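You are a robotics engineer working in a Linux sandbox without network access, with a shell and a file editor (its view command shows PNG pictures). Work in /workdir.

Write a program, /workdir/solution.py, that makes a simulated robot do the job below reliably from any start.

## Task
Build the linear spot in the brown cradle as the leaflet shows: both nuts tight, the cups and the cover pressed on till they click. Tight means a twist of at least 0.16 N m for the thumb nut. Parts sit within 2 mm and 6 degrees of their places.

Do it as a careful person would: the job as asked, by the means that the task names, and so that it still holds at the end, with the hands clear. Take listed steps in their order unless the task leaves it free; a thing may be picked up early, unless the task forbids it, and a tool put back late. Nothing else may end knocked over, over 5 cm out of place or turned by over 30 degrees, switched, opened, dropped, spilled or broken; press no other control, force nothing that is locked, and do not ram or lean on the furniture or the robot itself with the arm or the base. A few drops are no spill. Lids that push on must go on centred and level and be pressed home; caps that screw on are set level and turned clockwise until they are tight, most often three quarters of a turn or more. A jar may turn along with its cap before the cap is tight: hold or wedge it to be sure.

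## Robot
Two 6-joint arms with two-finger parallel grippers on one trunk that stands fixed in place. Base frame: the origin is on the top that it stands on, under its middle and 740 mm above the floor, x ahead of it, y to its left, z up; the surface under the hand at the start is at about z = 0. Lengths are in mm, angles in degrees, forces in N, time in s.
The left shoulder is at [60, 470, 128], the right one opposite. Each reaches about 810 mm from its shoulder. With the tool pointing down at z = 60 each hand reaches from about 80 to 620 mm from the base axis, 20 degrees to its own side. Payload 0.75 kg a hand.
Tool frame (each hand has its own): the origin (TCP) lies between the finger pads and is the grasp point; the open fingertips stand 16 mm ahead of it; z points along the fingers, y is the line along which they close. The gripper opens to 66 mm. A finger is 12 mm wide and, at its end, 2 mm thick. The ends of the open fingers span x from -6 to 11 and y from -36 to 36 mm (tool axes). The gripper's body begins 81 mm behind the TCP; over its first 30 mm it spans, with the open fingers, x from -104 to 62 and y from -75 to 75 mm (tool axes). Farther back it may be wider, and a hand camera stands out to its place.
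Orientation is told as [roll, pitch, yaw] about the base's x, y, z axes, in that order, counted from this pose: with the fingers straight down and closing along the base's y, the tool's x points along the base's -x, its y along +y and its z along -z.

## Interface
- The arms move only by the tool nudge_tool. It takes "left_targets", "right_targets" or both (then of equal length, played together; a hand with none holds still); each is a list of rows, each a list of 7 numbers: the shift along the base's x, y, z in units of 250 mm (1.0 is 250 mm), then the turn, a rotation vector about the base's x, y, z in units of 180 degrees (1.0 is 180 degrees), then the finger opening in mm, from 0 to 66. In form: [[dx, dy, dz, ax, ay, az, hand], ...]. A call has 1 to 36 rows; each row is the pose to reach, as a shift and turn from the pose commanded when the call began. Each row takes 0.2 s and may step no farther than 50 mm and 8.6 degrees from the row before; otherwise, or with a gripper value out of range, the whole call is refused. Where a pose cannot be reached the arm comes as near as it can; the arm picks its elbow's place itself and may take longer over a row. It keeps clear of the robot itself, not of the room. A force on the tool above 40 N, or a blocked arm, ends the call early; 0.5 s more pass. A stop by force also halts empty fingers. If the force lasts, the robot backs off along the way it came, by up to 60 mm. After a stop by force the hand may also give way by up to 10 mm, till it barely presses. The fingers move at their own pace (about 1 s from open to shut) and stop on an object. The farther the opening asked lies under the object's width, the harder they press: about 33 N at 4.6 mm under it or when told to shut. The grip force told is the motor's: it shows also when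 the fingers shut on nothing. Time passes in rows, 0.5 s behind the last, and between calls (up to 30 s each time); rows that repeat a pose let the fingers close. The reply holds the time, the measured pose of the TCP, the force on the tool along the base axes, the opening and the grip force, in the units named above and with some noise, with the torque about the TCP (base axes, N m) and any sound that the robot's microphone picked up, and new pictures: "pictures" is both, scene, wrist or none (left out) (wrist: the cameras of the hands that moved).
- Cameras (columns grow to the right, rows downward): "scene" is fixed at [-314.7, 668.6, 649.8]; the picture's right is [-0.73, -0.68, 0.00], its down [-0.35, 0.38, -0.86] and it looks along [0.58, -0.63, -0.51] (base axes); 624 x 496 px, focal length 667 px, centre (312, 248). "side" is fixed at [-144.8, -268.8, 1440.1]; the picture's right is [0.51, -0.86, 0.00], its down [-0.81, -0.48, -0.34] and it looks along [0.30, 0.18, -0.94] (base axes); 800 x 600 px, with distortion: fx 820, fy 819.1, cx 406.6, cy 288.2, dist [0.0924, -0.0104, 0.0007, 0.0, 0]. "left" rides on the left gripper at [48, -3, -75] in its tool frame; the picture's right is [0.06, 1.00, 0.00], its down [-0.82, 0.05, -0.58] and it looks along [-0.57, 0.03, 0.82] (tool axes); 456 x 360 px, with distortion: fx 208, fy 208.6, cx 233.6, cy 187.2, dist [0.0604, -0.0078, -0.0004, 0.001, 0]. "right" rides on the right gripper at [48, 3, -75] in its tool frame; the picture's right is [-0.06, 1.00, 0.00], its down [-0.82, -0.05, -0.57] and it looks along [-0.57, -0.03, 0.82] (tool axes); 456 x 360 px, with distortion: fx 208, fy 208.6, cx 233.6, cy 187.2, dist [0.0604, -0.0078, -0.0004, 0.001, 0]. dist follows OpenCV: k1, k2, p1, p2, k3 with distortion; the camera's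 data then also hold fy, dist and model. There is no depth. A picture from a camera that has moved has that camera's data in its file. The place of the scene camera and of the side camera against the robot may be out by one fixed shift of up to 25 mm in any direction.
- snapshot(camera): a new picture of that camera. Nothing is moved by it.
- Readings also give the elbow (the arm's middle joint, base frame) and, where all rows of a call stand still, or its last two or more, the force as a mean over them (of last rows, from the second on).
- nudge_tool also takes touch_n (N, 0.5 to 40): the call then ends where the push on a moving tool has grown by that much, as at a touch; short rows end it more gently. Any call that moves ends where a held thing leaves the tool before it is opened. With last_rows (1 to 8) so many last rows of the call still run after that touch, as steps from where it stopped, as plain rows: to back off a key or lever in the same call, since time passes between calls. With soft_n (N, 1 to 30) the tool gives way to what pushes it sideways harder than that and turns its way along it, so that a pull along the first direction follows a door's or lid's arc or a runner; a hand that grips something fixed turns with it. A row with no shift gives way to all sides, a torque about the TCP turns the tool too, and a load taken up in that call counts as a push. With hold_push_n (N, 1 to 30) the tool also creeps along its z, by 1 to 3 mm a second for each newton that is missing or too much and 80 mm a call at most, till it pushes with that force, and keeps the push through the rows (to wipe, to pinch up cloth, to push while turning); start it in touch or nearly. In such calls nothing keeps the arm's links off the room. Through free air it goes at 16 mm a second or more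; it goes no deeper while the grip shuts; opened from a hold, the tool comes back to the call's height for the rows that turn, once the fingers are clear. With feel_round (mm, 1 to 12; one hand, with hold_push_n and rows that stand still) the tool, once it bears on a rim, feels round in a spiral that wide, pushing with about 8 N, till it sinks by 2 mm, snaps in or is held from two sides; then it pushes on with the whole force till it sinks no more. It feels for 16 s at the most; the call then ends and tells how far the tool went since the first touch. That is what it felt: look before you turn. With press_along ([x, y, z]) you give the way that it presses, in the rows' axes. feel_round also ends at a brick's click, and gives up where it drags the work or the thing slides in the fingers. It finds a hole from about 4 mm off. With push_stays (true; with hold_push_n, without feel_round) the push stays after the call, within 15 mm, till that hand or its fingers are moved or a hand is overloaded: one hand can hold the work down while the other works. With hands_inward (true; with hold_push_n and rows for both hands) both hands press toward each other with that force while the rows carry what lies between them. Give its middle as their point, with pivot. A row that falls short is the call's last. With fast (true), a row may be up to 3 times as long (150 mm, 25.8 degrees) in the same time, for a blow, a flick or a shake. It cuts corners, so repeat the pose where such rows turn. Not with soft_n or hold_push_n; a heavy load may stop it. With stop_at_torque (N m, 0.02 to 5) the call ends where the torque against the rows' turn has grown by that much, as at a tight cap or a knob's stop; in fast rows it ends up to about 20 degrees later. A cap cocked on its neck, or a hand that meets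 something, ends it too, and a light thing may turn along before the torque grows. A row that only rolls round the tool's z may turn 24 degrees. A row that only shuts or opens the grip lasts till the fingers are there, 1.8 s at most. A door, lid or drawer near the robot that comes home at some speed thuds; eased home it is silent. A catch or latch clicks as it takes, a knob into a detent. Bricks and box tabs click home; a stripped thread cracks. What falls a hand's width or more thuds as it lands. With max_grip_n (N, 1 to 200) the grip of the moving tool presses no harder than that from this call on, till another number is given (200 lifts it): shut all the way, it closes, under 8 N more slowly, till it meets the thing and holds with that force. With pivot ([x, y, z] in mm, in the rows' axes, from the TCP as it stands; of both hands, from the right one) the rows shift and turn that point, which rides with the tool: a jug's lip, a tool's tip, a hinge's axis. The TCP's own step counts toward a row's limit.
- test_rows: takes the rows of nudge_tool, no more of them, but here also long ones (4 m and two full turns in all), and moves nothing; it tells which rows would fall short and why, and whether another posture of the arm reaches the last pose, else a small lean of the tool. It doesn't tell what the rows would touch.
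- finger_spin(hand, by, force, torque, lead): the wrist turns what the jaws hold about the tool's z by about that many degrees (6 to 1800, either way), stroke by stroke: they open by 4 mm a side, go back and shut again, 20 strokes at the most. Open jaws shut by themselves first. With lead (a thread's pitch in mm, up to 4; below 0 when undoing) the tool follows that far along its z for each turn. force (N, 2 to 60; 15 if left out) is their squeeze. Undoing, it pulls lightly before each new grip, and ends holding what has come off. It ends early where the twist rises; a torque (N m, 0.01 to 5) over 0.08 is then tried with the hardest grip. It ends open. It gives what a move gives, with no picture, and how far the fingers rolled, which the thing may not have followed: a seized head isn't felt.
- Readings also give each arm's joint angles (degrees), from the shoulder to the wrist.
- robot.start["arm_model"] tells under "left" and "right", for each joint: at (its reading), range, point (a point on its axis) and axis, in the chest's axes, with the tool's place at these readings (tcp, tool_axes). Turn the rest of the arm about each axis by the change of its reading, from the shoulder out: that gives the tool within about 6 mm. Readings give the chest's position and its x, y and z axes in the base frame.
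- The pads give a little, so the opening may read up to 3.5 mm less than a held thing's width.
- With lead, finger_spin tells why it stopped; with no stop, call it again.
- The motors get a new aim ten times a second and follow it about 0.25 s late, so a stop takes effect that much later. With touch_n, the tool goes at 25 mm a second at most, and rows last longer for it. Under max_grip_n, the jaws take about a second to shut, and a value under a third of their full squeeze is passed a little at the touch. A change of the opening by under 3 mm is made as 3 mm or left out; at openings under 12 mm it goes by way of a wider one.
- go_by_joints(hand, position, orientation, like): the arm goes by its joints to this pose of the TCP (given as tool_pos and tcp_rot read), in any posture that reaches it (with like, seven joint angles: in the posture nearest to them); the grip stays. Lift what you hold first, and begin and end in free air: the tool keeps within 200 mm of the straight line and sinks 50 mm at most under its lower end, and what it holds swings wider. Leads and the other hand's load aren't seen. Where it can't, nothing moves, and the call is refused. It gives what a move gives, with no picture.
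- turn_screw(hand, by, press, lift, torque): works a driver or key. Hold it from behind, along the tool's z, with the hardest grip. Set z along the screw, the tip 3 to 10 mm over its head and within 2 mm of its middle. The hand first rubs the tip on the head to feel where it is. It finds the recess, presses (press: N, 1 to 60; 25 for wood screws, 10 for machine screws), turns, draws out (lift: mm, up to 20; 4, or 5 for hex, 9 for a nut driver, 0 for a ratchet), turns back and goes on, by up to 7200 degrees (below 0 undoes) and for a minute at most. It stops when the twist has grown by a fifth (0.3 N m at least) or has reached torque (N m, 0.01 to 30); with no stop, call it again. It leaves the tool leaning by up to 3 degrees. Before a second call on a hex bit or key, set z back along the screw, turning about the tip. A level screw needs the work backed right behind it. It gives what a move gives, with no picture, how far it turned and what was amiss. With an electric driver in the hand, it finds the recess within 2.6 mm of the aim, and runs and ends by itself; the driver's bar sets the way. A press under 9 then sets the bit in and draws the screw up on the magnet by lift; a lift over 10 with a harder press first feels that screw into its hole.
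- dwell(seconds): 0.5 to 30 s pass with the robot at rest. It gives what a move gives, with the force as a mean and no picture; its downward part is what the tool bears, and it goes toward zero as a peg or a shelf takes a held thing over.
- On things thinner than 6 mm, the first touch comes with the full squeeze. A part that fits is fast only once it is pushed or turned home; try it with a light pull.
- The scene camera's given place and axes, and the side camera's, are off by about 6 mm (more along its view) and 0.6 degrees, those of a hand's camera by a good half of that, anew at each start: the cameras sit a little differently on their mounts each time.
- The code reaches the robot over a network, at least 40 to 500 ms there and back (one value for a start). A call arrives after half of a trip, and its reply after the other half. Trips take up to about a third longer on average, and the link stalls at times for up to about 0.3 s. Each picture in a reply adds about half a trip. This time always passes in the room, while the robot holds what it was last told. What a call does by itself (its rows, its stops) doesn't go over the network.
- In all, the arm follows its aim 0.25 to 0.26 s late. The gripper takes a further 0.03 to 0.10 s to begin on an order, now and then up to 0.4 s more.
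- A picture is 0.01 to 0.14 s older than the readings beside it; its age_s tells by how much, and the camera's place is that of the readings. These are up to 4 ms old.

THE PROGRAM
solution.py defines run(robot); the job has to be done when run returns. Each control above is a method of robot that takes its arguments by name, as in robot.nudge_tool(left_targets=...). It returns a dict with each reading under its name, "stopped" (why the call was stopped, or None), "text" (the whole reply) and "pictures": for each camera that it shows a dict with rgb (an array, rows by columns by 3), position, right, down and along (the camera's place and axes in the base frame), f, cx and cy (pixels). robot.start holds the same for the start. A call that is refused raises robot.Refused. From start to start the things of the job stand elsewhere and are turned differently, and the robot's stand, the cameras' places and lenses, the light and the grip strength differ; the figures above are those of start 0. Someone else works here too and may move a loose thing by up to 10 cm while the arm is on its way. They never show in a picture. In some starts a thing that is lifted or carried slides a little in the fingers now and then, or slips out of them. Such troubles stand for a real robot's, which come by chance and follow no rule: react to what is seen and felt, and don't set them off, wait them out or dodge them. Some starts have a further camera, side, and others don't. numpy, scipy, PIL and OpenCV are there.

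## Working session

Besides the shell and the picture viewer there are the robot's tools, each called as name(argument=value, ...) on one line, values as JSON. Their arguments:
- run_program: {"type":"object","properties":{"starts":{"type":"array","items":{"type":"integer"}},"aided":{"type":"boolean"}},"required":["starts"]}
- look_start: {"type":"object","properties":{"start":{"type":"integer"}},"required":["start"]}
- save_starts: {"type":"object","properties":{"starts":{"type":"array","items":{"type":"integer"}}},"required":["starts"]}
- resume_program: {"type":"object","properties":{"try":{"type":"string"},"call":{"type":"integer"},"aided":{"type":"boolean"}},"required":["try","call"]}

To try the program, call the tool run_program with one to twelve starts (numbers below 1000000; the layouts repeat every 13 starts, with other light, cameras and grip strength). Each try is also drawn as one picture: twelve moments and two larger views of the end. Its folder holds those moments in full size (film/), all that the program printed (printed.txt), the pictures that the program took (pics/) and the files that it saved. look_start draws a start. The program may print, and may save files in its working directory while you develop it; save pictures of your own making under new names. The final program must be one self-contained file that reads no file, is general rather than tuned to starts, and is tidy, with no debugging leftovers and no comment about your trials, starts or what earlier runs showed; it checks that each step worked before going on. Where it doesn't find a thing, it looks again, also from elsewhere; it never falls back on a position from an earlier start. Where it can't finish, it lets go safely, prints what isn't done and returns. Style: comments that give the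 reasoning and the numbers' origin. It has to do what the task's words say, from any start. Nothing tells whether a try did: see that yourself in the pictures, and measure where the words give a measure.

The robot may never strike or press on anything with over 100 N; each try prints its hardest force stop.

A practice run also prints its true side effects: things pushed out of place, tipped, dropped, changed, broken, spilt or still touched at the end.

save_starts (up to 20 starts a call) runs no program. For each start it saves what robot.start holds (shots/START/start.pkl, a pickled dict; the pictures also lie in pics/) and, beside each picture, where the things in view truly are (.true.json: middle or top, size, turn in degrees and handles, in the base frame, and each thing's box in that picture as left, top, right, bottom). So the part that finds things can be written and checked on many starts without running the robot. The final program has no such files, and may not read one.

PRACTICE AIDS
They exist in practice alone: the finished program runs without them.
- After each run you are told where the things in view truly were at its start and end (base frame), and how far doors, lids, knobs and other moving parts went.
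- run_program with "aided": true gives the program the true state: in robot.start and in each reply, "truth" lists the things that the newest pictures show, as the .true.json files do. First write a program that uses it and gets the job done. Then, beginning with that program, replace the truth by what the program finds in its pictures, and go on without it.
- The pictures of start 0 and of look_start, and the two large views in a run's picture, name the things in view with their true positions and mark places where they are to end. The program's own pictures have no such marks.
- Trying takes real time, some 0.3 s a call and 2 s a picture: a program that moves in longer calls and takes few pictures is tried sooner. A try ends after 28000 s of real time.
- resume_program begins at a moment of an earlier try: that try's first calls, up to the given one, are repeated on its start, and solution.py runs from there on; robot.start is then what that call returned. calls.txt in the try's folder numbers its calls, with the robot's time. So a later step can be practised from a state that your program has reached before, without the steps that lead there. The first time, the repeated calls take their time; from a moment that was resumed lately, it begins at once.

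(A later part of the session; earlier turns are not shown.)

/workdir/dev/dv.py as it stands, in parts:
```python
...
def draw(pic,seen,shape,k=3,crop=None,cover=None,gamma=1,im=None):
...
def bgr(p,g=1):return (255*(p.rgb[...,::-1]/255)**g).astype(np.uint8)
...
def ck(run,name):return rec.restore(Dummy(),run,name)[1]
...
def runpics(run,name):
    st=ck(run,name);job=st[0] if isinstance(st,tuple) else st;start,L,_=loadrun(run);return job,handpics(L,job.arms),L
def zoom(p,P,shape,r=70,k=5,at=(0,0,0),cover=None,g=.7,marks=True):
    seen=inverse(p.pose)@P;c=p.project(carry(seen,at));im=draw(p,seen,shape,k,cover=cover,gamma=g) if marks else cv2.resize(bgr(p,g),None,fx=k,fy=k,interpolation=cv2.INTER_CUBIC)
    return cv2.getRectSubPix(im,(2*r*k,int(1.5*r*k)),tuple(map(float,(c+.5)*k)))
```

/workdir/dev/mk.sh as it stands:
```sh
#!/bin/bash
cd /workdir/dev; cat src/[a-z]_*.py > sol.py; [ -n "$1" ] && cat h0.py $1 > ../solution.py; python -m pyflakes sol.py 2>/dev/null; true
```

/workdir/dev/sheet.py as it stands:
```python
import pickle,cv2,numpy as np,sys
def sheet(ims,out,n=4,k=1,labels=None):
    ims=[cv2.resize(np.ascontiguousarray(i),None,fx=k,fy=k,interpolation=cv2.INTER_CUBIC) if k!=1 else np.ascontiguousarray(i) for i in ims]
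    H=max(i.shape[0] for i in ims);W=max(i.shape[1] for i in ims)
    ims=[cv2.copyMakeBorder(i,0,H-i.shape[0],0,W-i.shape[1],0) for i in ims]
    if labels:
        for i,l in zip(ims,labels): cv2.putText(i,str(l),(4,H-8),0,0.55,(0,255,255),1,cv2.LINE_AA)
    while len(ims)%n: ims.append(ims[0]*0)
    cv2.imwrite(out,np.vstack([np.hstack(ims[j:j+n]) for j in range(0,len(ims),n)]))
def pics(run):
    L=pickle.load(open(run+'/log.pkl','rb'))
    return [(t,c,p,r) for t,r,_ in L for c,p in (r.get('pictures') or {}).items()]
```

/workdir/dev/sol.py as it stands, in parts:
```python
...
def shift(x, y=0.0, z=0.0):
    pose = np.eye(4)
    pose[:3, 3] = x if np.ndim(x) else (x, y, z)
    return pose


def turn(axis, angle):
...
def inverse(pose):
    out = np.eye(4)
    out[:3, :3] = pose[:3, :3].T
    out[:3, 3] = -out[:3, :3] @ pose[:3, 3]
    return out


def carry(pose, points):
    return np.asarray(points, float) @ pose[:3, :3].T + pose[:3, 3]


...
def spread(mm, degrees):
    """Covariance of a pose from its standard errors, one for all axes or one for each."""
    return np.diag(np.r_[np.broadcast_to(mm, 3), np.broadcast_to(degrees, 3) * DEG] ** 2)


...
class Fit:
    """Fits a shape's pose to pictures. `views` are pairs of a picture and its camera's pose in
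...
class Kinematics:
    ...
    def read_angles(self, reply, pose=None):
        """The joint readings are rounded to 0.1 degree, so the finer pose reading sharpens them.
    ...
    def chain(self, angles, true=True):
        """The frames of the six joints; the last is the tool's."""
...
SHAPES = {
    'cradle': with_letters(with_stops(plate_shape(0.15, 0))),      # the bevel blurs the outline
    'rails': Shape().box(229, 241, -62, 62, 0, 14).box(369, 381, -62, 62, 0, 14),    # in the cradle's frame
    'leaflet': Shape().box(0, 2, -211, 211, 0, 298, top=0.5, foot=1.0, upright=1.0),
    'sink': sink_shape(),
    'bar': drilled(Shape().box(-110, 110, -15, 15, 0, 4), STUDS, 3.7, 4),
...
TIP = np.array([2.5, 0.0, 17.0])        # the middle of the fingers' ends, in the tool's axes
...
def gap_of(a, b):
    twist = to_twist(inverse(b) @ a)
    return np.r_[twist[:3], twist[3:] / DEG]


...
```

```bash
cd /workdir; grep -v "aligned\|CHECKP\|in hand\|refit" runs/039_start15/out.txt | cut -c1-200
```

```text
stock [('strip', np.float64(0.96), 528, 172, 0), ('bar', np.float64(0.94), 354, 268, 14), ('cover', np.float64(0.97), 469, -325, 1), ('carrier', np.float64(0.99), 256, -2, 0), ('sink', np.float64(0.9)
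calibration 0.96 [378.35 -62.15] 89.77548432387951
SINK 82 178 left True 3.7 [194.11 324.57  -0.16] [378.35 -62.15  10.  ] tilt 21 9.0
  at grasp [-0.01  0.44 -0.52  0.83  0.5  -0.6 ]
  measured [ 0.35  0.05  0.84 -0.1   0.34 -0.04] 0.67 off [-0.54 -0.91  3.64 -0.37  0.58  0.06]
  settled 110 [ 0.06  0.27 -0.13]
  measured [-0.37  0.14  0.53  0.05  0.06 -0.14] 0.73 off [ 0.8   0.86  7.2  -0.14 -0.19 -0.05]
  settled 112 [-0.14 -0.15  0.02]
  lowered to 13.0 118 [ 1.86 -0.46 -5.14 -0.59  0.17  0.17] [6.3, -10.0, -0.4]
  lowered to 8.5 126 [ 2.33 -0.4  -0.28 -0.02  0.8  -0.23] [0.7, -2.6, -7.4]
  seat sink [-0.61  0.03 -0.27  0.59 -0.11 -0.01] 0.91 264
  sink at [  0.65   0.34 179.99]
   real 232 cpu 33
BAR 132 321 left True 9.0 [354.46 267.93  14.03] [378.02 -61.5   40.  ] tilt 29 9.0
  at grasp [ 0.39 -0.02  0.22  0.52  0.57 -0.43]
  measured [-1.25  0.15  0.45  0.13  0.12 -0.32] 0.79 off [-1.77 -0.73  6.86  0.21  0.11 -0.36]
  settled 156 [0.87 0.1  0.19]
  measured [-0.08  0.25  0.    0.13  0.03 -0.12] 0.8 off [ 0.86  0.08 10.4   0.32 -0.52 -0.32]
  settled 162 [ 0.09 -0.23 -0.05]
  lowered to 59.0 166 [-0.08  0.24 -6.2  -0.45  0.55  0.28] [2.9, -3.2, -1.7]
  lowered to 39.0 173 [ 0.83  0.4   4.59 -0.99  1.13 -0.15] [2.0, -4.1, 0.1]
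  seat bar [ 0.42 -1.41  0.83 -0.13  0.22  0.13] 0.98 137
  sink at [  0.15  -0.49 179.97]
   real 341 cpu 34
STRIP 179 430 left True 14.4 [528.18 172.03   0.47] [378.84 -62.    44.  ] tilt 29 3.5
  at grasp [-1.36  1.02 -1.29  0.01 -0.02 -0.11]
   real 363 cpu 34
TROUBLE 195 the fingers did not close on the strip
  found [(np.float64(0.99), array([524.95, 171.88,   0.41]))] near [527.94 171.67   0.  ]
STRIP 203 487 left True 11.7 [524.95 171.88   0.41] [378.84 -62.    44.  ] tilt 29 3.5
  at grasp [-1.72  0.27 -0.67 -0.03  0.65 -0.08]
  measured [-0.56  0.04  0.3   0.86  0.28  0.  ] 0.97 off [-0.69 -1.1   4.3   0.82  0.31 -0.1 ]
  settled 232 [-0.14  0.51  0.12]
  measured [ 0.02 -0.14 -0.01  0.14  0.11 -0.02] 0.91 off [ 1.11  0.57  8.35  1.32 -0.05 -0.16]
  settled 236 [ 0.12  0.41 -0.04]
  lowered to 59.0 240 [-1.16 -1.49 -5.7   0.3   1.24 -0.  ] [-2.2, 2.1, -2.0]
  lowered to 43.0 251 [-0.36  0.3  -0.38  0.03  1.68  0.11] [4.8, -7.0, 2.6]
  seat strip [-0.52 -0.25  0.77  0.41  0.21  0.2 ] 0.95 80
  sink at [  0.14  -0.65 179.87]
   real 524 cpu 38
CARRIER 257 623 right True 1.3 [256.43  -2.03   0.06] [379.   -62.01  45.6 ] tilt 5 9.0
  at grasp [ 0.29  0.92 -0.36 -0.69  0.26  0.03]
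  measured [ 0.13 -0.06 -0.31  0.15 -0.07  0.04] 0.94 off [-1.42 -0.88  5.6   0.28  0.03 -0.04]
  settled 281 [-0.24 -0.1   0.  ]
  measured [ 0.01  0.17  0.19 -0.03 -0.01 -0.06] 0.95 off [ 0.79 -0.52  7.22  0.28 -0.44 -0.04]
  settled 283 [-0.05 -0.18  0.06]
  lowered to 59.0 287 [ 0.03 -0.12 -4.52  0.78  0.4  -0.08] [2.2, 3.1, 0.5]
  lowered to 44.6 297 [0.62 0.03 0.33 1.16 1.63 0.05] [4.2, 4.8, 1.7]
  seat carrier [-0.13  0.37  0.82 -0.37  0.02  0.1 ] 0.97 386
  sink at [  0.28  -0.76 179.89]
   real 636 cpu 40
NUT 303 734 right True 3.5 [ 359.71 -232.66    0.22] [ 378.53 -159.87   53.6 ] tilt 0 9.0
  at grasp [ 0.66 -0.55  1.11 -0.09  1.02 -0.27]
  measured [-0.04  0.   -0.1  -0.17  0.04 -0.  ] 0.89 off [-0.21 -0.76  5.05  0.04  0.25  0.08]
  settled 323 [-0.33  0.27 -0.1 ]
  measured [ 0.01 -0.    0.01 -0.02  0.01 -0.  ] 0.93 off [-0.2  -0.77  5.06  0.02  0.26  0.08]
  settled 324 [-0.32  0.25 -0.1 ]
  lowered to 59.0 333 [-0.58  0.11 -4.27  1.2   0.53 -0.07] [1.3, 1.5, 1.5]
  lowered to 56.6 337 [-0.35 -0.01  6.11  1.04  0.35 -0.06] [-0.6, -1.2, 2.2]
   stroke 0.08 [-0.32  1.61 24.01]
   regrip 341 [-0.89  0.11  1.27]
   stroke 0.03 [-0.21  0.61 24.03]
   regrip 346 [0.76 0.21 1.25]
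   stroke 0.06 [-0.54  1.27 23.85]
   regrip 351 [-0.35  0.84  1.18]
   stroke 0.06 [-1.02  0.67 24.04]
   regrip 356 [-0.01  0.82  1.12]
   stroke 0.08 [-1.22  1.26 23.71]
   regrip 361 [-1.13  0.77  0.77]
   stroke 0.04 [-1.2   0.38 23.61]
   regrip 366 [-1.23  0.07  0.79]
   stroke 0.03 [-1.05 -0.02 23.41]
   regrip 371 [0.18 0.58 1.15]
   stroke 0.08 [-1.42  0.31 23.8 ]
   regrip 376 [-0.49  0.61  0.89]
   stroke 0.05 [-1.4   0.9  23.71]
   regrip 381 [-0.98  0.99  1.02]
STOP 383 nut stopped in row 8 (right hand): the torque grew by the amount asked; the commanded pose is now the measured one
  # 383 {'stopped in row 8 (right hand)': 'the torque grew by the amount asked; the commanded pose is now the measured one'}
   regrip 396 [ 0.27 -0.45  0.  ]
   torques [0.21, 0.23, 0.22, 0.32]
  seat nut [-0.96  0.8   1.28 -0.24  0.19 -0.  ] 0.95 39
  sink at [  0.98  -0.21 179.69]
   real 1046 cpu 40
NUT 406 1015 right False 2.0 [108.29  19.88   0.17] [160.   0.   0.] tilt 11 9.0
  at grasp [ 0.22 -0.35  0.39  0.35  0.27  0.09]
  lowered to -1.5 430 [-0.32  0.01  0.49 -0.31  0.29  0.14] [0.0, 0.7, -0.9]
   real 1087 cpu 45
NUT 433 1071 left True 5.0 [159.68   0.01   0.  ] [379.48  36.83  53.6 ] tilt 0 9.0
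  at grasp [ 0.55 -0.63 -0.73  0.23  0.17 -0.  ]
  measured [-0.08 -0.12 -0.04  0.22 -0.16 -0.  ] 1.0 off [-2.19 -0.69  6.24  0.02 -0.15  0.09]
  settled 456 [ 0.1  -0.41  0.11]
  measured [-0.19  0.02 -0.1   0.01 -0.05 -0.  ] 1.0 off [-0.16  0.45  6.88  0.38 -0.65 -0.13]
  settled 458 [-0.24 -0.34 -0.14]
  lowered to 59.0 468 [ 1.28  0.57 -4.53 -0.16 -0.52 -0.03] [3.9, -5.4, 3.8]
  lowered to 56.6 474 [ 0.9   0.53  5.97 -0.28  0.07 -0.15] [2.1, -4.3, 2.7]
   stroke 0.07 [ 0.95 -1.32 26.38]
   regrip 481 [ 0.08  0.34 -0.5 ]
   stroke 0.08 [-2.62 -0.65 21.84]
   regrip 490 [-1.98  2.41 -3.57]
   stroke 0.08 [-3.16 -0.77 19.42]
   regrip 499 [-0.32  0.75 -0.48]
   stroke 0.05 [-2.54 -0.68 21.97]
   regrip 507 [-0.47 -0.21  0.27]
   stroke 0.13 [-1.43 -0.64 22.7 ]
   regrip 515 [-1.04  0.36  1.01]
   stroke 0.08 [-2.32 -0.68 23.35]
   regrip 525 [-0.4  -0.09  0.09]
   stroke 0.1 [-1.24 -0.57 22.55]
   regrip 534 [-0.79  0.67  2.02]
   stroke 0.04 [-2.3  -0.8  24.46]
   regrip 548 [-0.4  -0.19 -2.54]
   stroke 0.1 [-0.71 -0.39 19.97]
   regrip 558 [-0.18 -0.61 -1.36]
STOP 560 nut stopped in row 26 (left hand): the torque grew by the amount asked; the commanded pose is now the measured one
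  # 560 {'stopped in row 26 (left hand)': 'the torque grew by the amount asked; the commanded pose is now the measured one'}
   regrip 578 [-0.49  0.22 -2.18]
   torques [0.06, 0.14, 0.21, 0.25, 0.28, 0.28, 0.26, 0.31]
  seat nut [ 0.41 -0.21  2.01  0.31 -0.84 -0.  ] 0.99 38
  sink at [  1.07  -0.17 179.69]
   real 1503 cpu 47
```

```bash
cd /workdir; grep -v "aligned\|CHECKP\|in hand\|measured\|settled" runs/039_start20/out.txt | cut -c1-600
```

```text
stock [('strip', np.float64(0.89), 446, 362, 10), ('bar', np.float64(0.96), 332, 347, 14), ('cover', np.float64(0.92), 462, -285, 0), ('carrier', np.float64(0.93), 540, 416, 0), ('sink', np.float64(0.75), 240, 315, 1), ('nut', np.float64(0.92), 292, -75, 1), ('nut', np.float64(0.91), 223, -65, 1), ('clip', np.float64(0.91), 279, -204, 1), ('clip', np.float64(0.7), 202, -212, -3), ('cup', np.float64(0.95), 510, 47, -1), ('cup', np.float64(0.95), 283, -131, 0), ('cup', np.float64(0.95), 364, -448, -1), ('cup', np.float64(0.91), 498, -97, -1), ('cup', np.float64(0.83), 140, 23, 1), ('lens', np.fl
calibration 0.93 [378.32  38.77] 90.1346263909569
SINK 82 180 left True 0.0 [240.98 315.38   0.02] [378.32  38.77  10.  ] tilt 5 9.0
  refit sink [ 3.13 -0.01 -1.19 -0.18  0.07  0.08] 0.88 115
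  refit sink [ 0.71  0.3  -0.46 -0.05 -0.13 -0.06] 0.87 115
  at grasp [-0.19 -0.   -0.3   0.61  0.41 -0.11]
   real 165 cpu 32
  found [(np.float64(0.89), array([284.8 , 253.16,   0.64]))] near [320.44 182.45   0.  ]
SINK 110 266 left True 1.4 [284.8  253.16   0.64] [378.32  38.77  10.  ] tilt 5 6.0
  refit sink [ 3.55 -0.06 -1.05  0.06  0.31 -0.03] 0.87 115
  refit sink [ 0.97  0.24 -0.16 -0.17 -0.1   0.03] 0.9 116
  at grasp [-0.04  0.75  0.02  0.18  0.47 -0.14]
  lowered to 13.0 145 [ 0.61  0.73 -4.85  0.75 -0.32  0.27] [1.7, -1.5, -2.7]
  lowered to 8.5 149 [ 0.41  0.18  3.27  0.58 -0.2   0.01] [-0.4, 1.7, -3.6]
  seat sink [-2.6  -0.04  3.87  0.24  2.01  0.05] 0.69 270
   real 253 cpu 37
TROUBLE 155 the sink is not seated
SINK 159 369 left True 0.1 [378.27  41.37  13.87] [378.32  38.77  10.  ] tilt 5 9.0
  refit sink [-2.14  0.4  -0.34  0.22  0.44 -0.04] 0.85 114
  refit sink [ 0.12 -0.13 -0.25  0.01 -0.06 -0.05] 0.76 115
  at grasp [ 0.59 -0.37  1.39  0.29  0.68 -0.1 ]
  lowered to 13.0 198 [ 1.08  0.18 -3.85 -0.19  0.67  0.12] [1.3, -1.1, -2.8]
  lowered to 8.5 204 [ 1.29  0.01  2.7   0.17  1.15 -0.08] [2.9, -3.3, -4.7]
  seat sink [-0.06 -0.11  0.17  0.58 -0.01 -0.1 ] 0.86 295
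  sink at [  0.03   0.39 179.91]
   real 346 cpu 40
BAR 210 484 left True 6.7 [332.5  346.84  14.1 ] [377.93  38.8   40.  ] tilt 5 9.0
  refit bar [ 0.71  2.08 -0.13  0.02  0.2  -0.72] 0.9 61
  refit bar [ 0.31 -0.03 -0.23  0.06 -0.03 -0.01] 0.89 66
  at grasp [ 0.19 -0.26  0.34  0.83  0.39 -0.34]
  lowered to 59.0 246 [-0.52 -0.44 -5.06 -0.48  1.13  0.01] [0.8, 1.5, -3.4]
  lowered to 39.0 252 [-0.33 -0.14  2.84 -1.29  2.01 -0.01] [-1.0, 2.6, -2.6]
  seat bar [-0.59 -0.68  0.31  0.56  0.06 -0.07] 0.96 157
  sink at [ -0.14  -0.13 179.91]
   real 453 cpu 41
STRIP 258 596 left True 4.5 [446.99 361.46  10.59] [378.44  38.63  44.  ] tilt 5 9.0
  refit strip [ 0.1  -0.08 -0.39 -0.05  0.11 -0.04] 0.88 45
  refit strip [-0.15  0.02 -0.13  0.01  0.05  0.1 ] 0.76 47
  at grasp [ 0.52 -0.59 -0.01  0.57  0.56 -0.18]
  lowered to 59.0 291 [-0.84 -0.91 -2.65 -0.13  1.16 -0.14] [-2.8, 3.8, -1.8]
  lowered to 43.0 299 [ 0.37  0.35  0.36 -0.36  1.84  0.05] [2.1, -3.2, 1.3]
  seat strip [0.8  0.57 0.49 0.72 0.02 0.18] 0.88 60
  sink at [ -0.31   0.04 179.93]
   real 574 cpu 43
CARRIER 305 709 left True 1.7 [540.84 415.42  -0.02] [378.28  38.47  45.6 ] tilt 5 9.0
  refit carrier [-0.23  0.13 -0.18 -0.18  0.09  0.05] 0.93 168
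  refit carrier [ 0.1   0.23 -0.48 -0.26 -0.22 -0.04] 0.93 194
  at grasp [-0.37  0.27 -0.47 -0.07  0.28  0.  ]
  lowered to 59.0 335 [ 0.68  0.28 -5.19 -0.43  0.72 -0.03] [1.1, -1.9, -0.1]
  lowered to 44.6 343 [ 0.57  0.66  0.5  -1.    1.5  -0.02] [3.6, -5.2, 4.2]
  seat carrier [ 0.74  0.54  1.07 -0.01 -0.01 -0.06] 0.92 355
  sink at [  -0.39   -0.48 -179.92]
   real 675 cpu 44
NUT 349 811 right True 3.5 [292.13 -74.86   0.23] [379.16 -59.61  53.6 ] tilt 0 9.0
  refit nut [0. 0. 0. 0. 0. 0.] 0.0 39
   real 682 cpu 44
TROUBLE 352 the nut is not where it was
NUT 354 826 right True 3.5 [223.87 -65.28   0.29] [379.16 -59.61  53.6 ] tilt 0 9.0
  refit nut [ 0.13 -0.35  0.06 -0.05  0.05  0.  ] 0.96 39
  refit nut [ 0.03  0.04 -0.03 -0.05  0.06  0.  ] 0.93 43
  at grasp [-0.96  1.17 -0.36 -0.12 -0.01  0.09]
  lowered to 59.0 386 [ 0.58 -0.37 -4.03  0.52  0.52 -0.02] [2.5, 2.9, 4.2]
  lowered to 56.6 390 [ 0.77 -0.3   6.33  0.57  0.2   0.02] [3.0, 2.9, 1.4]
   stroke 0.1 [ 0.7  -0.43 25.29]
   regrip 397 [ 0.37 -0.19 -1.57]
   stroke 0.05 [-0.46  0.71 20.74]
   regrip 407 [-1.13 -1.36  0.03]
   stroke 0.07 [-0.69 -0.69 22.42]
   regrip 412 [ 0.38 -0.39 -0.67]
   stroke 0.07 [-0.59  0.87 21.6 ]
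   regrip 417 [-0.77  0.55 -0.91]
   stroke 0.06 [ 0.03  0.54 22.11]
   regrip 422 [ 0.36  1.11 -0.48]
   stroke 0.08 [-0.35  1.68 21.91]
   regrip 427 [0.28 0.71 0.18]
   stroke 0.05 [-0.23  1.47 22.43]
   regrip 432 [-0.16  0.72 -0.04]
   stroke 0.06 [-0.34  0.97 22.44]
   regrip 437 [-0.47 -0.33 -0.59]
   stroke 0.08 [-0.79  0.57 21.8 ]
   regrip 442 [-0.58  0.27 -1.17]
   regrip 457 [ 0.22  0.25 -0.18]
   torques [0.16, 0.18, 0.23, 0.23, 0.3]
  seat nut [-0.54 -0.27  1.06 -0.71  0.24  0.  ] 0.95 38
  sink at [  0.04  -0.1  179.82]
   real 1152 cpu 45
  found [(np.float64(0.99), array([253.4,  -4.2,   0.3]))] near [292.13 -74.86   0.  ]
NUT 474 1141 left True 3.3 [253.4  -4.2   0.3] [378.5  136.82  53.6 ] tilt 0 9.0
  refit nut [-0.05  0.15  0.02 -0.03  0.04 -0.  ] 0.83 39
  refit nut [ 0.3  -0.35 -0.14  0.01  0.13  0.  ] 0.9 46
  at grasp [ 0.65  0.07 -0.05 -0.07 -0.07 -0.07]
  lowered to 59.0 501 [-0.41 -0.37 -4.93 -0.38  0.96  0.06] [1.8, -0.1, -0.5]
  lowered to 56.6 506 [ 0.56  0.28  5.23 -0.31  0.75  0.13] [0.6, 0.7, 1.9]
   stroke 0.02 [ 0.99 -0.19 25.13]
   regrip 513 [-0.03 -0.3  -0.06]
   stroke 0.07 [-0.18 -0.41 22.43]
   regrip 518 [ 0.31 -0.83 -0.4 ]
   stroke 0.04 [-0.59 -0.22 22.2 ]
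   regrip 523 [ 0.22 -0.35 -0.76]
   stroke 0.08 [-1.   -0.26 21.71]
   regrip 528 [-1.05 -0.37 -1.39]
   stroke 0.04 [-0.59  0.17 21.21]
   regrip 539 [ 0.9  -0.5   0.58]
   stroke 0.12 [ 0.21 -0.13 22.9 ]
   regrip 544 [-0.02 -0.23  0.11]
   stroke 0.07 [ 0.06 -0.23 22.63]
   regrip 549 [ 0.39 -0.22 -0.38]
   stroke 0.06 [-0.18 -0.15 22.23]
   regrip 554 [ 0.32 -0.32 -0.6 ]
   stroke 0.08 [-0.12 -0.02 22.03]
   regrip 559 [-0.23  0.08 -0.89]
   regrip 574 [ 0.92 -0.11  1.24]
   torques [0.13, 0.16, 0.18, 0.16, 0.24, 0.31]
  seat nut [ 0.18 -0.11  0.09  0.32 -0.09 -0.  ] 0.94 39
  sink at [  0.48  -0.69 179.74]
   real 1517 cpu 47
```

```bash
cd /workdir; sed -n '1,75p' runs/039_start20/out.txt | grep -v CHECKP | cut -c1-210; head -1 runs/039_start20/out.txt | sed 's/np.float64//g' | cut -c480-; head -1 runs/039_start15/out.txt | sed 's/np.float64//g'
```

```text
stock [('strip', np.float64(0.89), 446, 362, 10), ('bar', np.float64(0.96), 332, 347, 14), ('cover', np.float64(0.92), 462, -285, 0), ('carrier', np.float64(0.93), 540, 416, 0), ('sink', np.float64(0.75), 240, 
calibration 0.93 [378.32  38.77] 90.1346263909569
SINK 82 180 left True 0.0 [240.98 315.38   0.02] [378.32  38.77  10.  ] tilt 5 9.0
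  refit sink [ 3.13 -0.01 -1.19 -0.18  0.07  0.08] 0.88 115
  refit sink [ 0.71  0.3  -0.46 -0.05 -0.13 -0.06] 0.87 115
  at grasp [-0.19 -0.   -0.3   0.61  0.41 -0.11]
  in hand [ 0.37 -0.54  0.4   0.12  0.01  0.05] 0.87 104 35.8
  in hand [ 0.82  0.03  0.18 -0.14  0.23 -0.11] 0.89 104 35.8
STOP 101 sink stopped in row 8 (left hand): the held thing left the tool; the commanded pose is now the measured one
  # 101 {'stopped in row 8 (left hand)': 'the held thing left the tool; the commanded pose is now the measured one'}
   real 165 cpu 32
TROUBLE 101 stopped in row 8 (left hand): the held thing left the tool; the commanded pose is now the measured one
  found [(np.float64(0.89), array([284.8 , 253.16,   0.64]))] near [320.44 182.45   0.  ]
SINK 110 266 left True 1.4 [284.8  253.16   0.64] [378.32  38.77  10.  ] tilt 5 6.0
  refit sink [ 3.55 -0.06 -1.05  0.06  0.31 -0.03] 0.87 115
  refit sink [ 0.97  0.24 -0.16 -0.17 -0.1   0.03] 0.9 116
  at grasp [-0.04  0.75  0.02  0.18  0.47 -0.14]
  in hand [ 0.41  0.52  0.01  0.05  0.08 -0.05] 0.89 104 35.8
  in hand [ 4.5  -0.12 -0.84 -0.07  0.21 -0.01] 0.91 106 35.8
  in hand [-1.13 -0.08  0.77 -0.1   0.13 -0.03] 0.81 104 35.8
    aligned ['cradle'] [-0.61  0.06 -0.19 -0.05 -0.01  0.02] 0.95 70
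    aligned ['cradle'] [ 0.33 -0.3  -0.09  0.01  0.    0.02] 0.97 47
  measured [-3.74  0.1   1.12  0.72 -1.38  0.14] 0.56 off [-3.17 -0.13  3.73  0.61 -1.14  0.13]
  in hand [-0.57  0.36  0.09  0.8  -0.21 -0.03] 0.73 104 35.8
  settled 135 [ 0.33 -0.53  0.04]
    aligned ['cradle'] [-0.59  0.09 -0.15 -0.08 -0.    0.03] 0.96 70
    aligned ['cradle'] [ 0.25 -0.23 -0.12  0.01  0.    0.02] 0.98 47
  measured [ 0.09 -0.18  1.07 -0.1  -1.16  0.11] 0.55 off [-0.01 -0.16  3.98  0.58 -1.13  0.06]
  in hand [-0.86  0.19  0.15  0.32 -0.19  0.06] 0.71 104 35.8
  settled 140 [-0.2  -0.37  0.04]
  lowered to 13.0 145 [ 0.61  0.73 -4.85  0.75 -0.32  0.27] [1.7, -1.5, -2.7]
  lowered to 8.5 149 [ 0.41  0.18  3.27  0.58 -0.2   0.01] [-0.4, 1.7, -3.6]
    aligned ['cradle'] [-0.59 -0.03 -0.29 -0.01 -0.02  0.02] 1.0 67
    aligned ['cradle'] [ 0.24  0.   -0.01  0.01  0.    0.  ] 0.98 89
  seat sink [-2.6  -0.04  3.87  0.24  2.01  0.05] 0.69 270
   real 253 cpu 37
TROUBLE 155 the sink is not seated
SINK 159 369 left True 0.1 [378.27  41.37  13.87] [378.32  38.77  10.  ] tilt 5 9.0
  refit sink [-2.14  0.4  -0.34  0.22  0.44 -0.04] 0.85 114
  refit sink [ 0.12 -0.13 -0.25  0.01 -0.06 -0.05] 0.76 115
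  at grasp [ 0.59 -0.37  1.39  0.29  0.68 -0.1 ]
  in hand [ 0.06 -0.63  0.2   0.04 -0.03  0.22] 0.79 104 35.8
  in hand [ 5.34 -0.13 -0.89 -0.16  0.64 -0.05] 0.81 106 35.8
  in hand [-0.86 -0.07  0.28 -0.16 -0.07  0.04] 0.81 105 35.8
    aligned ['cradle'] [-0.69  0.03 -0.4  -0.05 -0.01  0.01] 0.94 70
    aligned ['cradle'] [ 0.29 -0.13 -0.12  0.01  0.    0.01] 0.94 49
  measured [-4.01  0.1   0.94  0.62 -0.8   0.13] 0.68 off [-4.67  0.2   3.5   0.48 -0.52  0.33]
  in hand [-4.46  0.38  0.5   0.71 -0.56  0.08] 0.77 104 35.8
  settled 187 [0.42 0.02 0.22]
    aligned ['cradle'] [-0.72 -0.06 -0.27 -0.07 -0.01  0.03] 0.97 75
    aligned ['cradle'] [ 0.05 -0.48 -0.17  0.    0.    0.03] 0.91 49
  measured [ 0.25 -0.01  0.49 -0.06 -0.2   0.07] 0.64 off [ 1.16  0.2   5.62 -0.01 -0.34 -0.12]
  in hand [ 0.49  0.04 -0.08  0.15  0.06 -0.05] 0.75 103 35.8
  settled 193 [-0.42 -0.02  0.08]
  lowered to 13.0 198 [ 1.08  0.18 -3.85 -0.19  0.67  0.12] [1.3, -1.1, -2.8]
  lowered to 8.5 204 [ 1.29  0.01  2.7   0.17  1.15 -0.08] [2.9, -3.3, -4.7]
    aligned ['cradle'] [-0.51  0.09 -0.31 -0.03 -0.02  0.02] 0.97 67
    aligned ['cradle'] [ 0.51 -0.11 -0.11 -0.01  0.    0.01] 0.96 86
  seat sink [-0.06 -0.11  0.17  0.58 -0.01 -0.1 ] 0.86 295
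    aligned ['cradle'] [-0.51  0.09 -0.31 -0.03 -0.02  0.02] 0.97 67
    aligned ['cradle'] [ 0.52 -0.11 -0.1  -0.01  0.    0.01] 0.96 86
    aligned ['sink'] [-0.28 -0.03  0.01  0.   -0.    0.  ] 0.81 294
  sink at [  0.03   0.39 179.91]
   real 346 cpu 40
BAR 210 484 left True 6.7 [332.5  346.84  14.1 ] [377.93  38.8   40.  ] tilt 5 9.0
  refit bar [ 0.71  2.08 -0.13  0.02  0.2  -0.72] 0.9 61
  refit bar [ 0.31 -0.03 -0.23  0.06 -0.03 -0.01] 0.89 66
  at grasp [ 0.19 -0.26  0.34  0.83  0.39 -0.34]
  in hand [ 0.18 -0.19 -0.28 -0.03 -0.15  0.11] 0.89 65 29.5
  in hand [ 0.14  0.11 -0.54  0.15 -0.22 -0.05] 0.87 65 29.5
  in hand [ 0.48 -0.05  0.62  0.47  0.42  0.02] 0.92 66 29.5
lens', (0.87), 302, -378, 0), ('lens', (0.84), 453, 212, -1), ('lens', (0.82), 277, 100, 0)] 18
stock [('strip', (0.96), 528, 172, 0), ('bar', (0.94), 354, 268, 14), ('cover', (0.97), 469, -325, 1), ('carrier', (0.99), 256, -2, 0), ('sink', (0.9), 194, 324, 0), ('nut', (0.97), 108, 20, 1), ('nut', (0.93), 360, -233, 0), ('clip', (0.93), 636, -276, 0), ('clip', (0.9), 368, -564, -2), ('cup', (0.97), 346, -317, 0), ('cup', (0.96), 486, -509, 0), ('cup', (0.96), 317, -494, 0), ('cup', (0.96), 222, -152, 0), ('cup', (0.93), 241, -386, 0), ('lens', (0.95), 381, -419, -1), ('lens', (0.93), 466, -96, -1), ('lens', (0.92), 479, 15, -1), ('lens', (0.91), 236, -338, 0), ('lens', (0.86), 188, -365, 0)] 19
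```

```bash
cd /workdir/dev; cat > t6.py <<'E'
from dv import *
job,V,L=runpics('039_start20','210')
V=[p for p in V if 82<p.call<=210];print([(p.call,p.arm.side) for p in V])
sink=job.room.built[0]
ims=[]
for p in V[-2:]:
    ims.append(draw(p,inverse(p.pose)@sink.pose,SHAPES['sink'],2,gamma=.6))
j=ck('039_start20','110');t=[t for t in ck('039_start20','82').room.loose if t.kind=='sink'][0]
for p in V[:2]:
    f=Fit([(p,p.pose)],SHAPES['sink'],t.pose,spread(.3,.2));ims.append(draw(p,inverse(p.pose)@t.pose,SHAPES['sink'],2,gamma=.6))
sheet(ims,'v/a.png',2,1)
E
python t6.py
```

```text
[(84, 'left'), (87, 'left'), (98, 'left'), (100, 'left'), (106, 'left'), (108, 'left'), (110, 'left'), (112, 'left'), (115, 'left'), (126, 'left'), (128, 'left'), (130, 'left'), (133, 'right'), (134, 'left'), (135, 'left'), (136, 'right'), (137, 'left'), (138, 'left'), (154, 'right'), (155, 'left'), (162, 'left'), (165, 'left'), (174, 'left'), (176, 'left'), (178, 'left'), (181, 'right'), (182, 'left'), (183, 'left'), (188, 'right'), (189, 'left'), (190, 'left'), (209, 'right'), (210, 'left')]Traceback (most recent call last):
  File "/workdir/dev/t6.py", line 8, in <module>
    j=ck('039_start20','110');t=[t for t in ck('039_start20','82').room.loose if t.kind=='sink'][0]
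  File "/workdir/dev/dv.py", line 74, in ck
    def ck(run,name):return rec.restore(Dummy(),run,name)[1]
                            ~~~~~~~~~~~^^^^^^^^^^^^^^^^^^
  File "/workdir/dev/rec.py", line 33, in restore
    R.base, R.first, state = U(open(sorted(glob.glob(f'/workdir/runs/{run}*'))[0] + f'/ck_{name}.pkl', 'rb')).load()
                               ~~~~^^^^^^^^^^^^^^^^^^^^^^^^^^^^^^^^^^^^^^^^^^^^^^^^^^^^^^^^^^^^^^^^^^^^^^^^^
FileNotFoundError: [Errno 2] No such file or directory: '/workdir/runs/039_start20/ck_110.pkl'
```

View /workdir/dev/v/a.png

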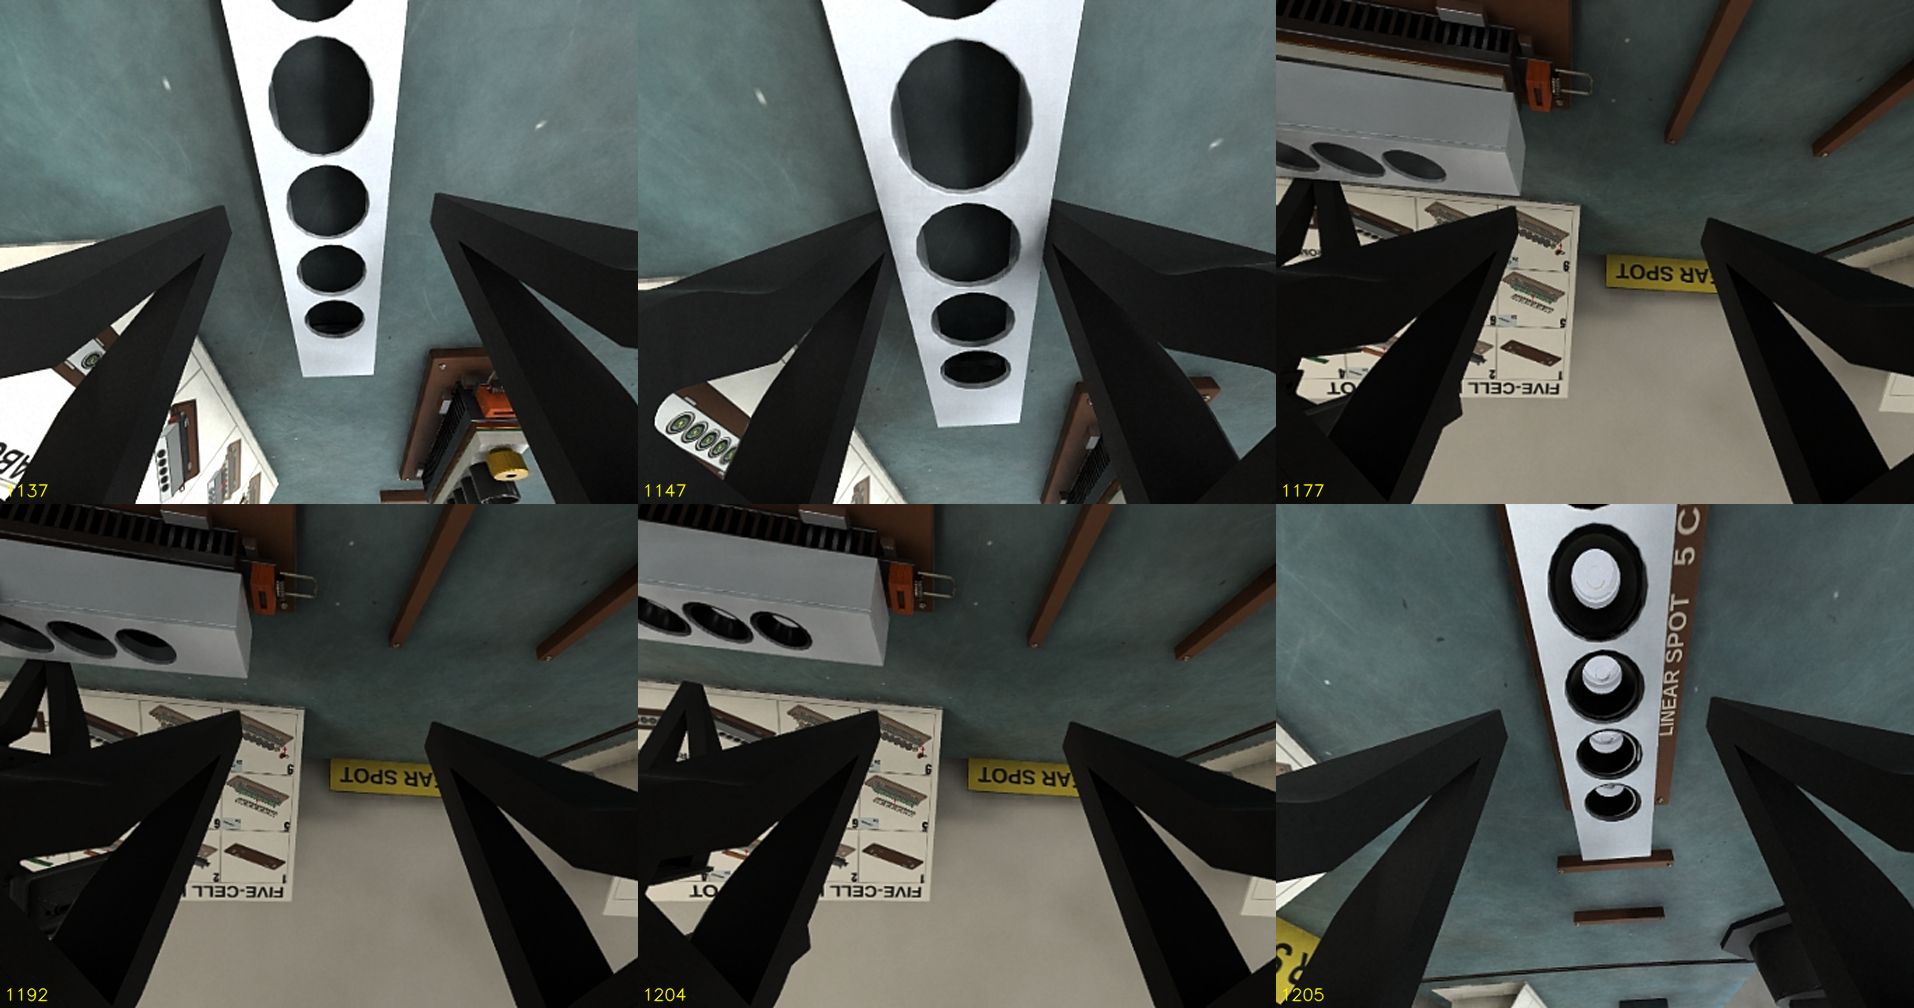

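```bash
cd /workdir/dev; cat > t6.py <<'E'
from dv import *
job,V,L=runpics('039_start20','210')
V={p.call:p for p in V}
sink=job.room.built[0]
ims=[]
def cr(p,P,at): return zoom(p,P,SHAPES['sink'],r=75,k=4,at=at,g=.6)
ims+=[cr(V[209],sink.pose,(95,0,30)),cr(V[210],sink.pose,(95,0,30))]
t=[t for t in ck('039_start20','82').room.loose if t.kind=='sink'][0]
p=V[84];P=max((t.pose,t.pose@turn('z',math.pi)),key=lambda P:(inverse(p.pose)@P)[2,0]);ims.append(cr(p,P,(80,0,30)))
for c in (188,189,154):
    p=V[c];g=shift(0,0,14 if c>160 else 4)@sink.pose;f=Fit([(p,p.pose)],SHAPES['sink'],g,spread(2,1));print(c,gap_of(f.pose,g),f.score);ims.append(cr(p,f.pose,(95,0,30)))
sheet(ims,'v/a.png',3,1)
E
python t6.py
```

```text
188 [-1.82  1.57 -1.34  0.49 -0.2   0.32] 0.8751195518513458
189 [ 2.36  0.75 -0.94  0.49 -0.01 -0.18] 0.6923672994963191
154 [-2.   -3.9   1.91 -0.17  2.01  0.15] 0.6461259079903148
```

View /workdir/dev/v/a.png

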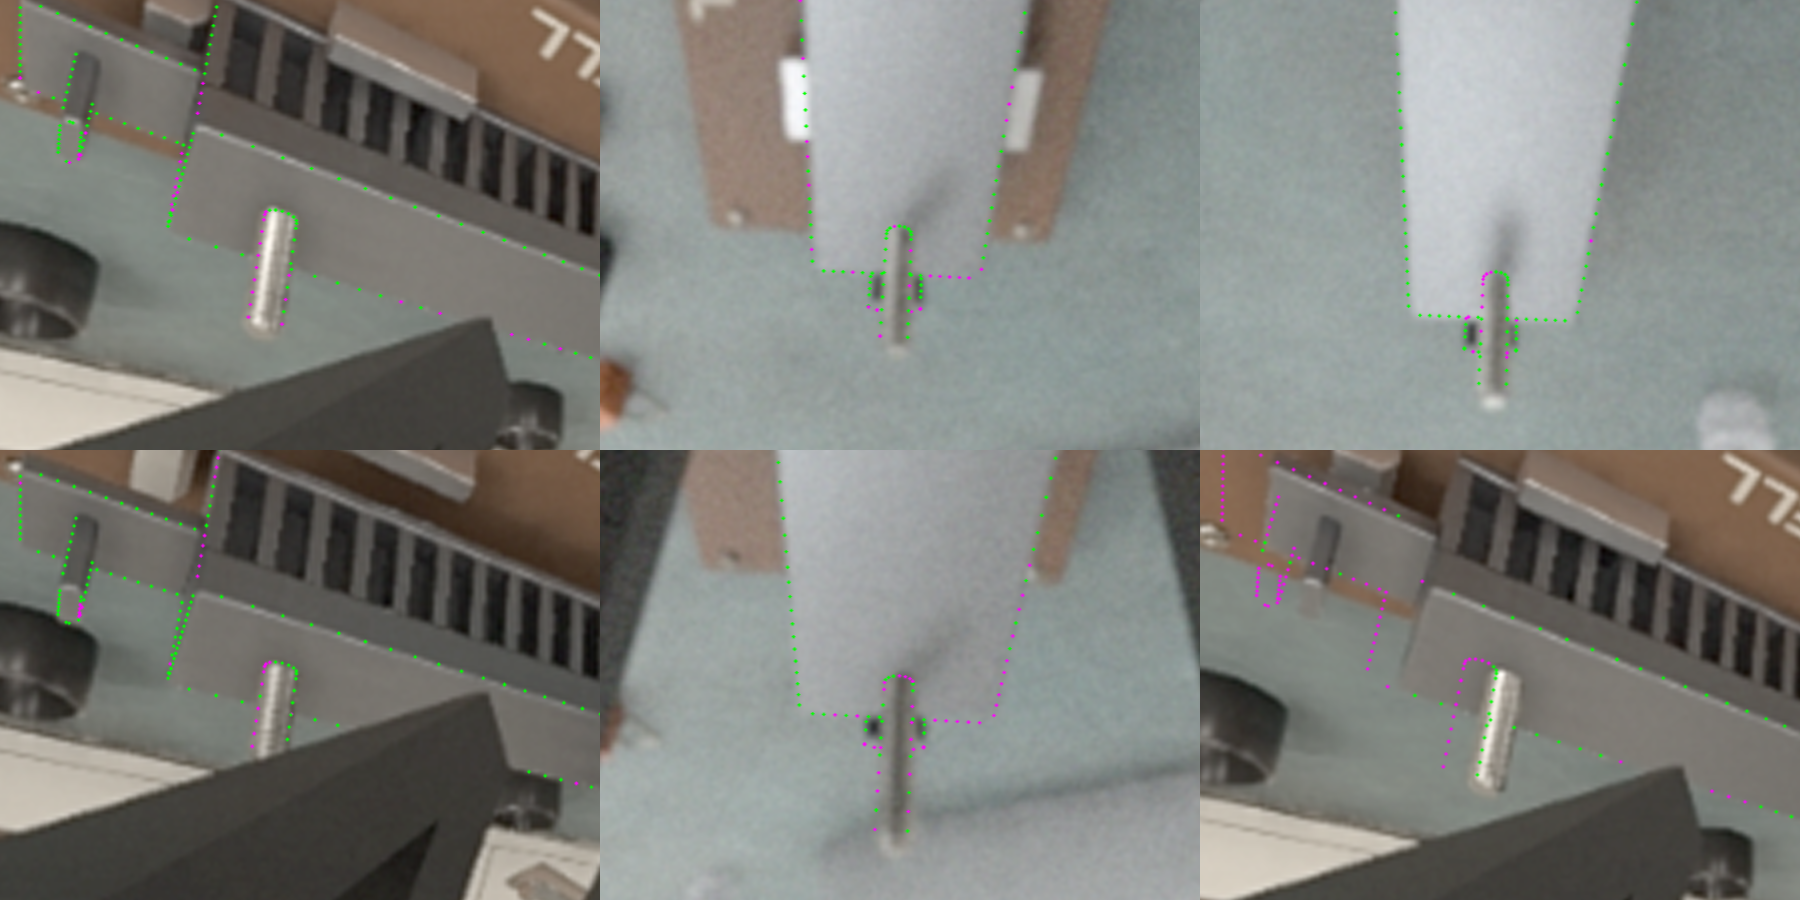

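```bash
cd /workdir/dev; cat > t6.py <<'E'
from dv import *
job,V,L=runpics('039_start15','257')
V={p.call:p for p in V};a=job.arms[0]
def dump(L,a,r0,r1):
    for i in range(r0,r1):
        t,n,kw,r,dt=L[i-1];T=a.chain(a.read_angles(r))[-1];rows=kw.get(a.side+'_targets')
        print(i,len(rows) if rows else n,'open',rows and round(rows[-1][6],1),'w',r[a.side+'_grip_width'],r[a.side+'_gripper_force'],'tip',carry(T,TIP),'F',r[a.side+'_wrist_force'],round(r['t']),r.get('heard',''))
dump(L,a,181,198);dump(L,a,205,226)
print([c for c in V if 179<c<232])
sheet([bgr(V[c],.8) for c in V if 179<c<232][:9],'v/a.png',3,1.2,[str(c) for c in V if 179<c<232])
E
python t6.py; grep -A12 "^STRIP 203" ../runs/039_start15/out.txt | cut -c1-150;  grep -A12 "^SINK" ../runs/039_start15/out.txt | cut -c1-150
```

```text
181 15 open 60.0 w 60.0 0.1 tip [528.35 173.83  32.84] F [1.5, -0.1, -0.2] 438 
182 1 open 60.0 w 60.0 0.1 tip [528.39 173.8   32.85] F [-0.4, -0.2, 0.5] 439 
183 1 open 37.0 w 37.0 0.1 tip [528.39 173.8   32.85] F [1.3, 0.0, -0.2] 441 
184 6 open 37.0 w 37.0 0.0 tip [527.62 171.46   8.58] F [2.0, -0.5, 0.4] 443 
185 1 open 37.0 w 37.0 0.0 tip [527.62 171.46   8.58] F [1.5, -1.0, -0.9] 444 
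186 13 open 37.0 w 37.0 0.1 tip [529.44 171.51  10.87] F [-1.2, 0.9, -0.7] 447 
187 13 open 37.0 w 37.0 0.0 tip [529.34 171.12   9.21] F [-2.9, 0.8, 0.0] 450 
188 13 open 37.0 w 37.0 0.1 tip [529.3  171.     4.37] F [1.1, -0.4, 0.3] 453 
189 13 open 37.0 w 37.0 0.1 tip [528.29 171.49   3.37] F [-2.8, 0.5, 2.0] 457 
190 13 open 37.0 w 36.6 0.1 tip [528.03 171.86   3.39] F [-4.4, 2.8, 4.8] 460 
191 13 open 37.0 w 36.6 0.0 tip [528.53 171.69   3.39] F [-4.9, 2.9, 4.6] 463 
192 13 open 37.0 w 36.8 0.0 tip [529.01 171.17   3.54] F [-2.7, 1.4, 3.8] 466 
193 3 open 37.0 w 36.8 0.0 tip [528.98 171.08   3.54] F [1.1, -1.1, 1.8] 468 
194 3 open 37.0 w 37.0 0.1 tip [529.04 171.07   3.55] F [-0.8, -0.1, -0.5] 469 
195 1 open 0.0 w 0.0 25.1 tip [530.37 171.44   5.73] F [-0.4, -0.1, 0.5] 470 
196 1 open 8.0 w 8.1 0.0 tip [530.14 170.74   6.09] F [-0.3, -0.7, -0.4] 471 
197 7 open 8.0 w 8.1 0.0 tip [530.56 170.42  36.72] F [-0.2, 1.0, -1.1] 474 
205 1 open 60.0 w 60.0 0.0 tip [525.82 170.58  32.91] F [1.7, -0.8, 0.6] 497 
206 1 open 37.0 w 37.0 0.0 tip [524.45 170.13  33.14] F [-1.0, 0.4, -1.5] 499 
207 6 open 37.0 w 37.0 0.0 tip [524.27 170.86   8.21] F [0.5, 0.2, -0.3] 500 
208 1 open 37.0 w 37.0 0.0 tip [524.69 170.87   8.3 ] F [1.3, -0.4, 0.2] 501 
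209 13 open 37.0 w 37.0 0.1 tip [523.86 171.41   8.38] F [-3.6, 1.0, -0.5] 505 
210 13 open 37.0 w 37.0 0.1 tip [526.25 171.26   8.85] F [0.4, 0.2, 0.1] 508 
211 13 open 37.0 w 37.0 0.0 tip [526.01 171.68   7.13] F [-3.6, 0.9, 0.4] 511 
212 13 open 37.0 w 37.0 0.0 tip [527.69 171.58   3.31] F [0.1, 0.1, 0.2] 515 
213 13 open 37.0 w 37.0 0.0 tip [523.95 171.09   3.17] F [-1.4, -0.1, 2.1] 518 
214 13 open 37.0 w 36.8 0.2 tip [525.12 170.96   3.09] F [-0.2, 0.4, 4.3] 521 
215 13 open 37.0 w 37.0 0.1 tip [525.04 170.87   3.22] F [-3.9, 1.1, 4.1] 524 
216 13 open 37.0 w 36.8 0.0 tip [525.09 170.87   3.05] F [-2.1, 0.2, 5.6] 528 
217 13 open 37.0 w 36.8 0.2 tip [525.06 170.82   3.01] F [-0.9, 0.3, 6.6] 531 
218 3 open 37.0 w 36.8 0.1 tip [525.07 170.81   3.08] F [0.3, -0.8, 3.1] 532 
219 3 open 37.0 w 37.0 0.1 tip [525.1  170.79   3.08] F [0.1, -0.6, -0.3] 533 
220 1 open 0.0 w 28.8 31.7 tip [525.1  170.79   3.18] F [-0.7, 0.5, -0.1] 534 
221 1 open 0.0 w 28.8 31.7 tip [525.19 170.8    3.18] F [0.2, 0.4, -0.3] 535 
222 7 open 0.0 w 28.8 32.0 tip [524.29 170.94  32.29] F [-3.0, 0.7, -1.0] 538 
223 1 open 0.0 w 28.8 32.1 tip [524.42 170.82  32.48] F [-3.3, 1.7, -1.3] 539 
224 15 open 0.0 w 28.8 31.6 tip [379.2  -63.84  84.69] F [3.5, -3.8, -0.6] 543 
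225 1 open 0.0 w 28.8 32.2 tip [379.31 -63.95  84.77] F [1.0, -1.2, -0.5] 544 
[182, 185, 199, 201, 203, 205, 208, 221, 223, 225, 228, 229]
STRIP 203 487 left True 11.7 [524.95 171.88   0.41] [378.84 -62.    44.  ] tilt 29 3.5
  refit strip [-0.09 -0.21 -0.23 -0.1  -0.28 -0.13] 0.85 44
  refit strip [ 0.19  0.05 -0.14 -0.08 -0.25 -0.07] 0.85 46
  at grasp [-1.72  0.27 -0.67 -0.03  0.65 -0.08]
  in hand [ 0.37  0.   -0.1  -0.35 -0.13 -0.05] 0.79 43 28.8
  in hand [-0.02  0.15  0.16  0.36  0.1  -0.02] 0.79 43 28.8
  in hand [ 0.08  0.04 -0.08  0.61  0.07  0.03] 0.97 43 28.8
    aligned ['cradle'] [-0.17  0.26 -0.07  0.02  0.01 -0.02] 0.99 27
    aligned ['sink'] [ 0.46 -0.06 -0.   -0.   -0.    0.01] 0.83 160
    aligned ['cradle'] [-0.09 -0.06  0.03 -0.01  0.02  0.01] 0.98 32
    aligned ['sink'] [0. 0. 0. 0. 0. 0.] 0.0 0
  measured [-0.56  0.04  0.3   0.86  0.28  0.  ] 0.97 off [-0.69 -1.1   4.3   0.82  0.31 -0.1 ]
  settled 232 [-0.14  0.51  0.12]
SINK 82 178 left True 3.7 [194.11 324.57  -0.16] [378.35 -62.15  10.  ] tilt 21 9.0
  refit sink [ 3.57 -0.08 -1.87 -0.5  -0.37  0.02] 0.95 114
  refit sink [ 0.95  0.06  0.33 -0.09 -0.04 -0.  ] 0.98 115
  at grasp [-0.01  0.44 -0.52  0.83  0.5  -0.6 ]
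  in hand [ 0.4  -0.03  0.28 -0.23  0.12  0.08] 0.93 104 35.6
  in hand [ 0.62 -0.01 -0.06 -0.04  0.04 -0.01] 0.95 101 35.6
  in hand [-1.92  0.36  0.34  0.9  -0.35  0.03] 0.87 103 35.6
    aligned ['cradle'] [-0.07  0.06 -0.01  0.02 -0.    0.04] 0.97 70
    aligned ['cradle'] [-0.   -0.2   0.1  -0.01  0.01  0.03] 0.97 38
  measured [ 0.35  0.05  0.84 -0.1   0.34 -0.04] 0.67 off [-0.54 -0.91  3.64 -0.37  0.58  0.06]
  in hand [-0.65 -0.27  0.3  -0.34  0.17  0.05] 0.82 103 35.6
  settled 110 [ 0.06  0.27 -0.13]
    aligned ['cradle'] [-0.3  -0.06 -0.2   0.01 -0.01  0.02] 0.99 75
```

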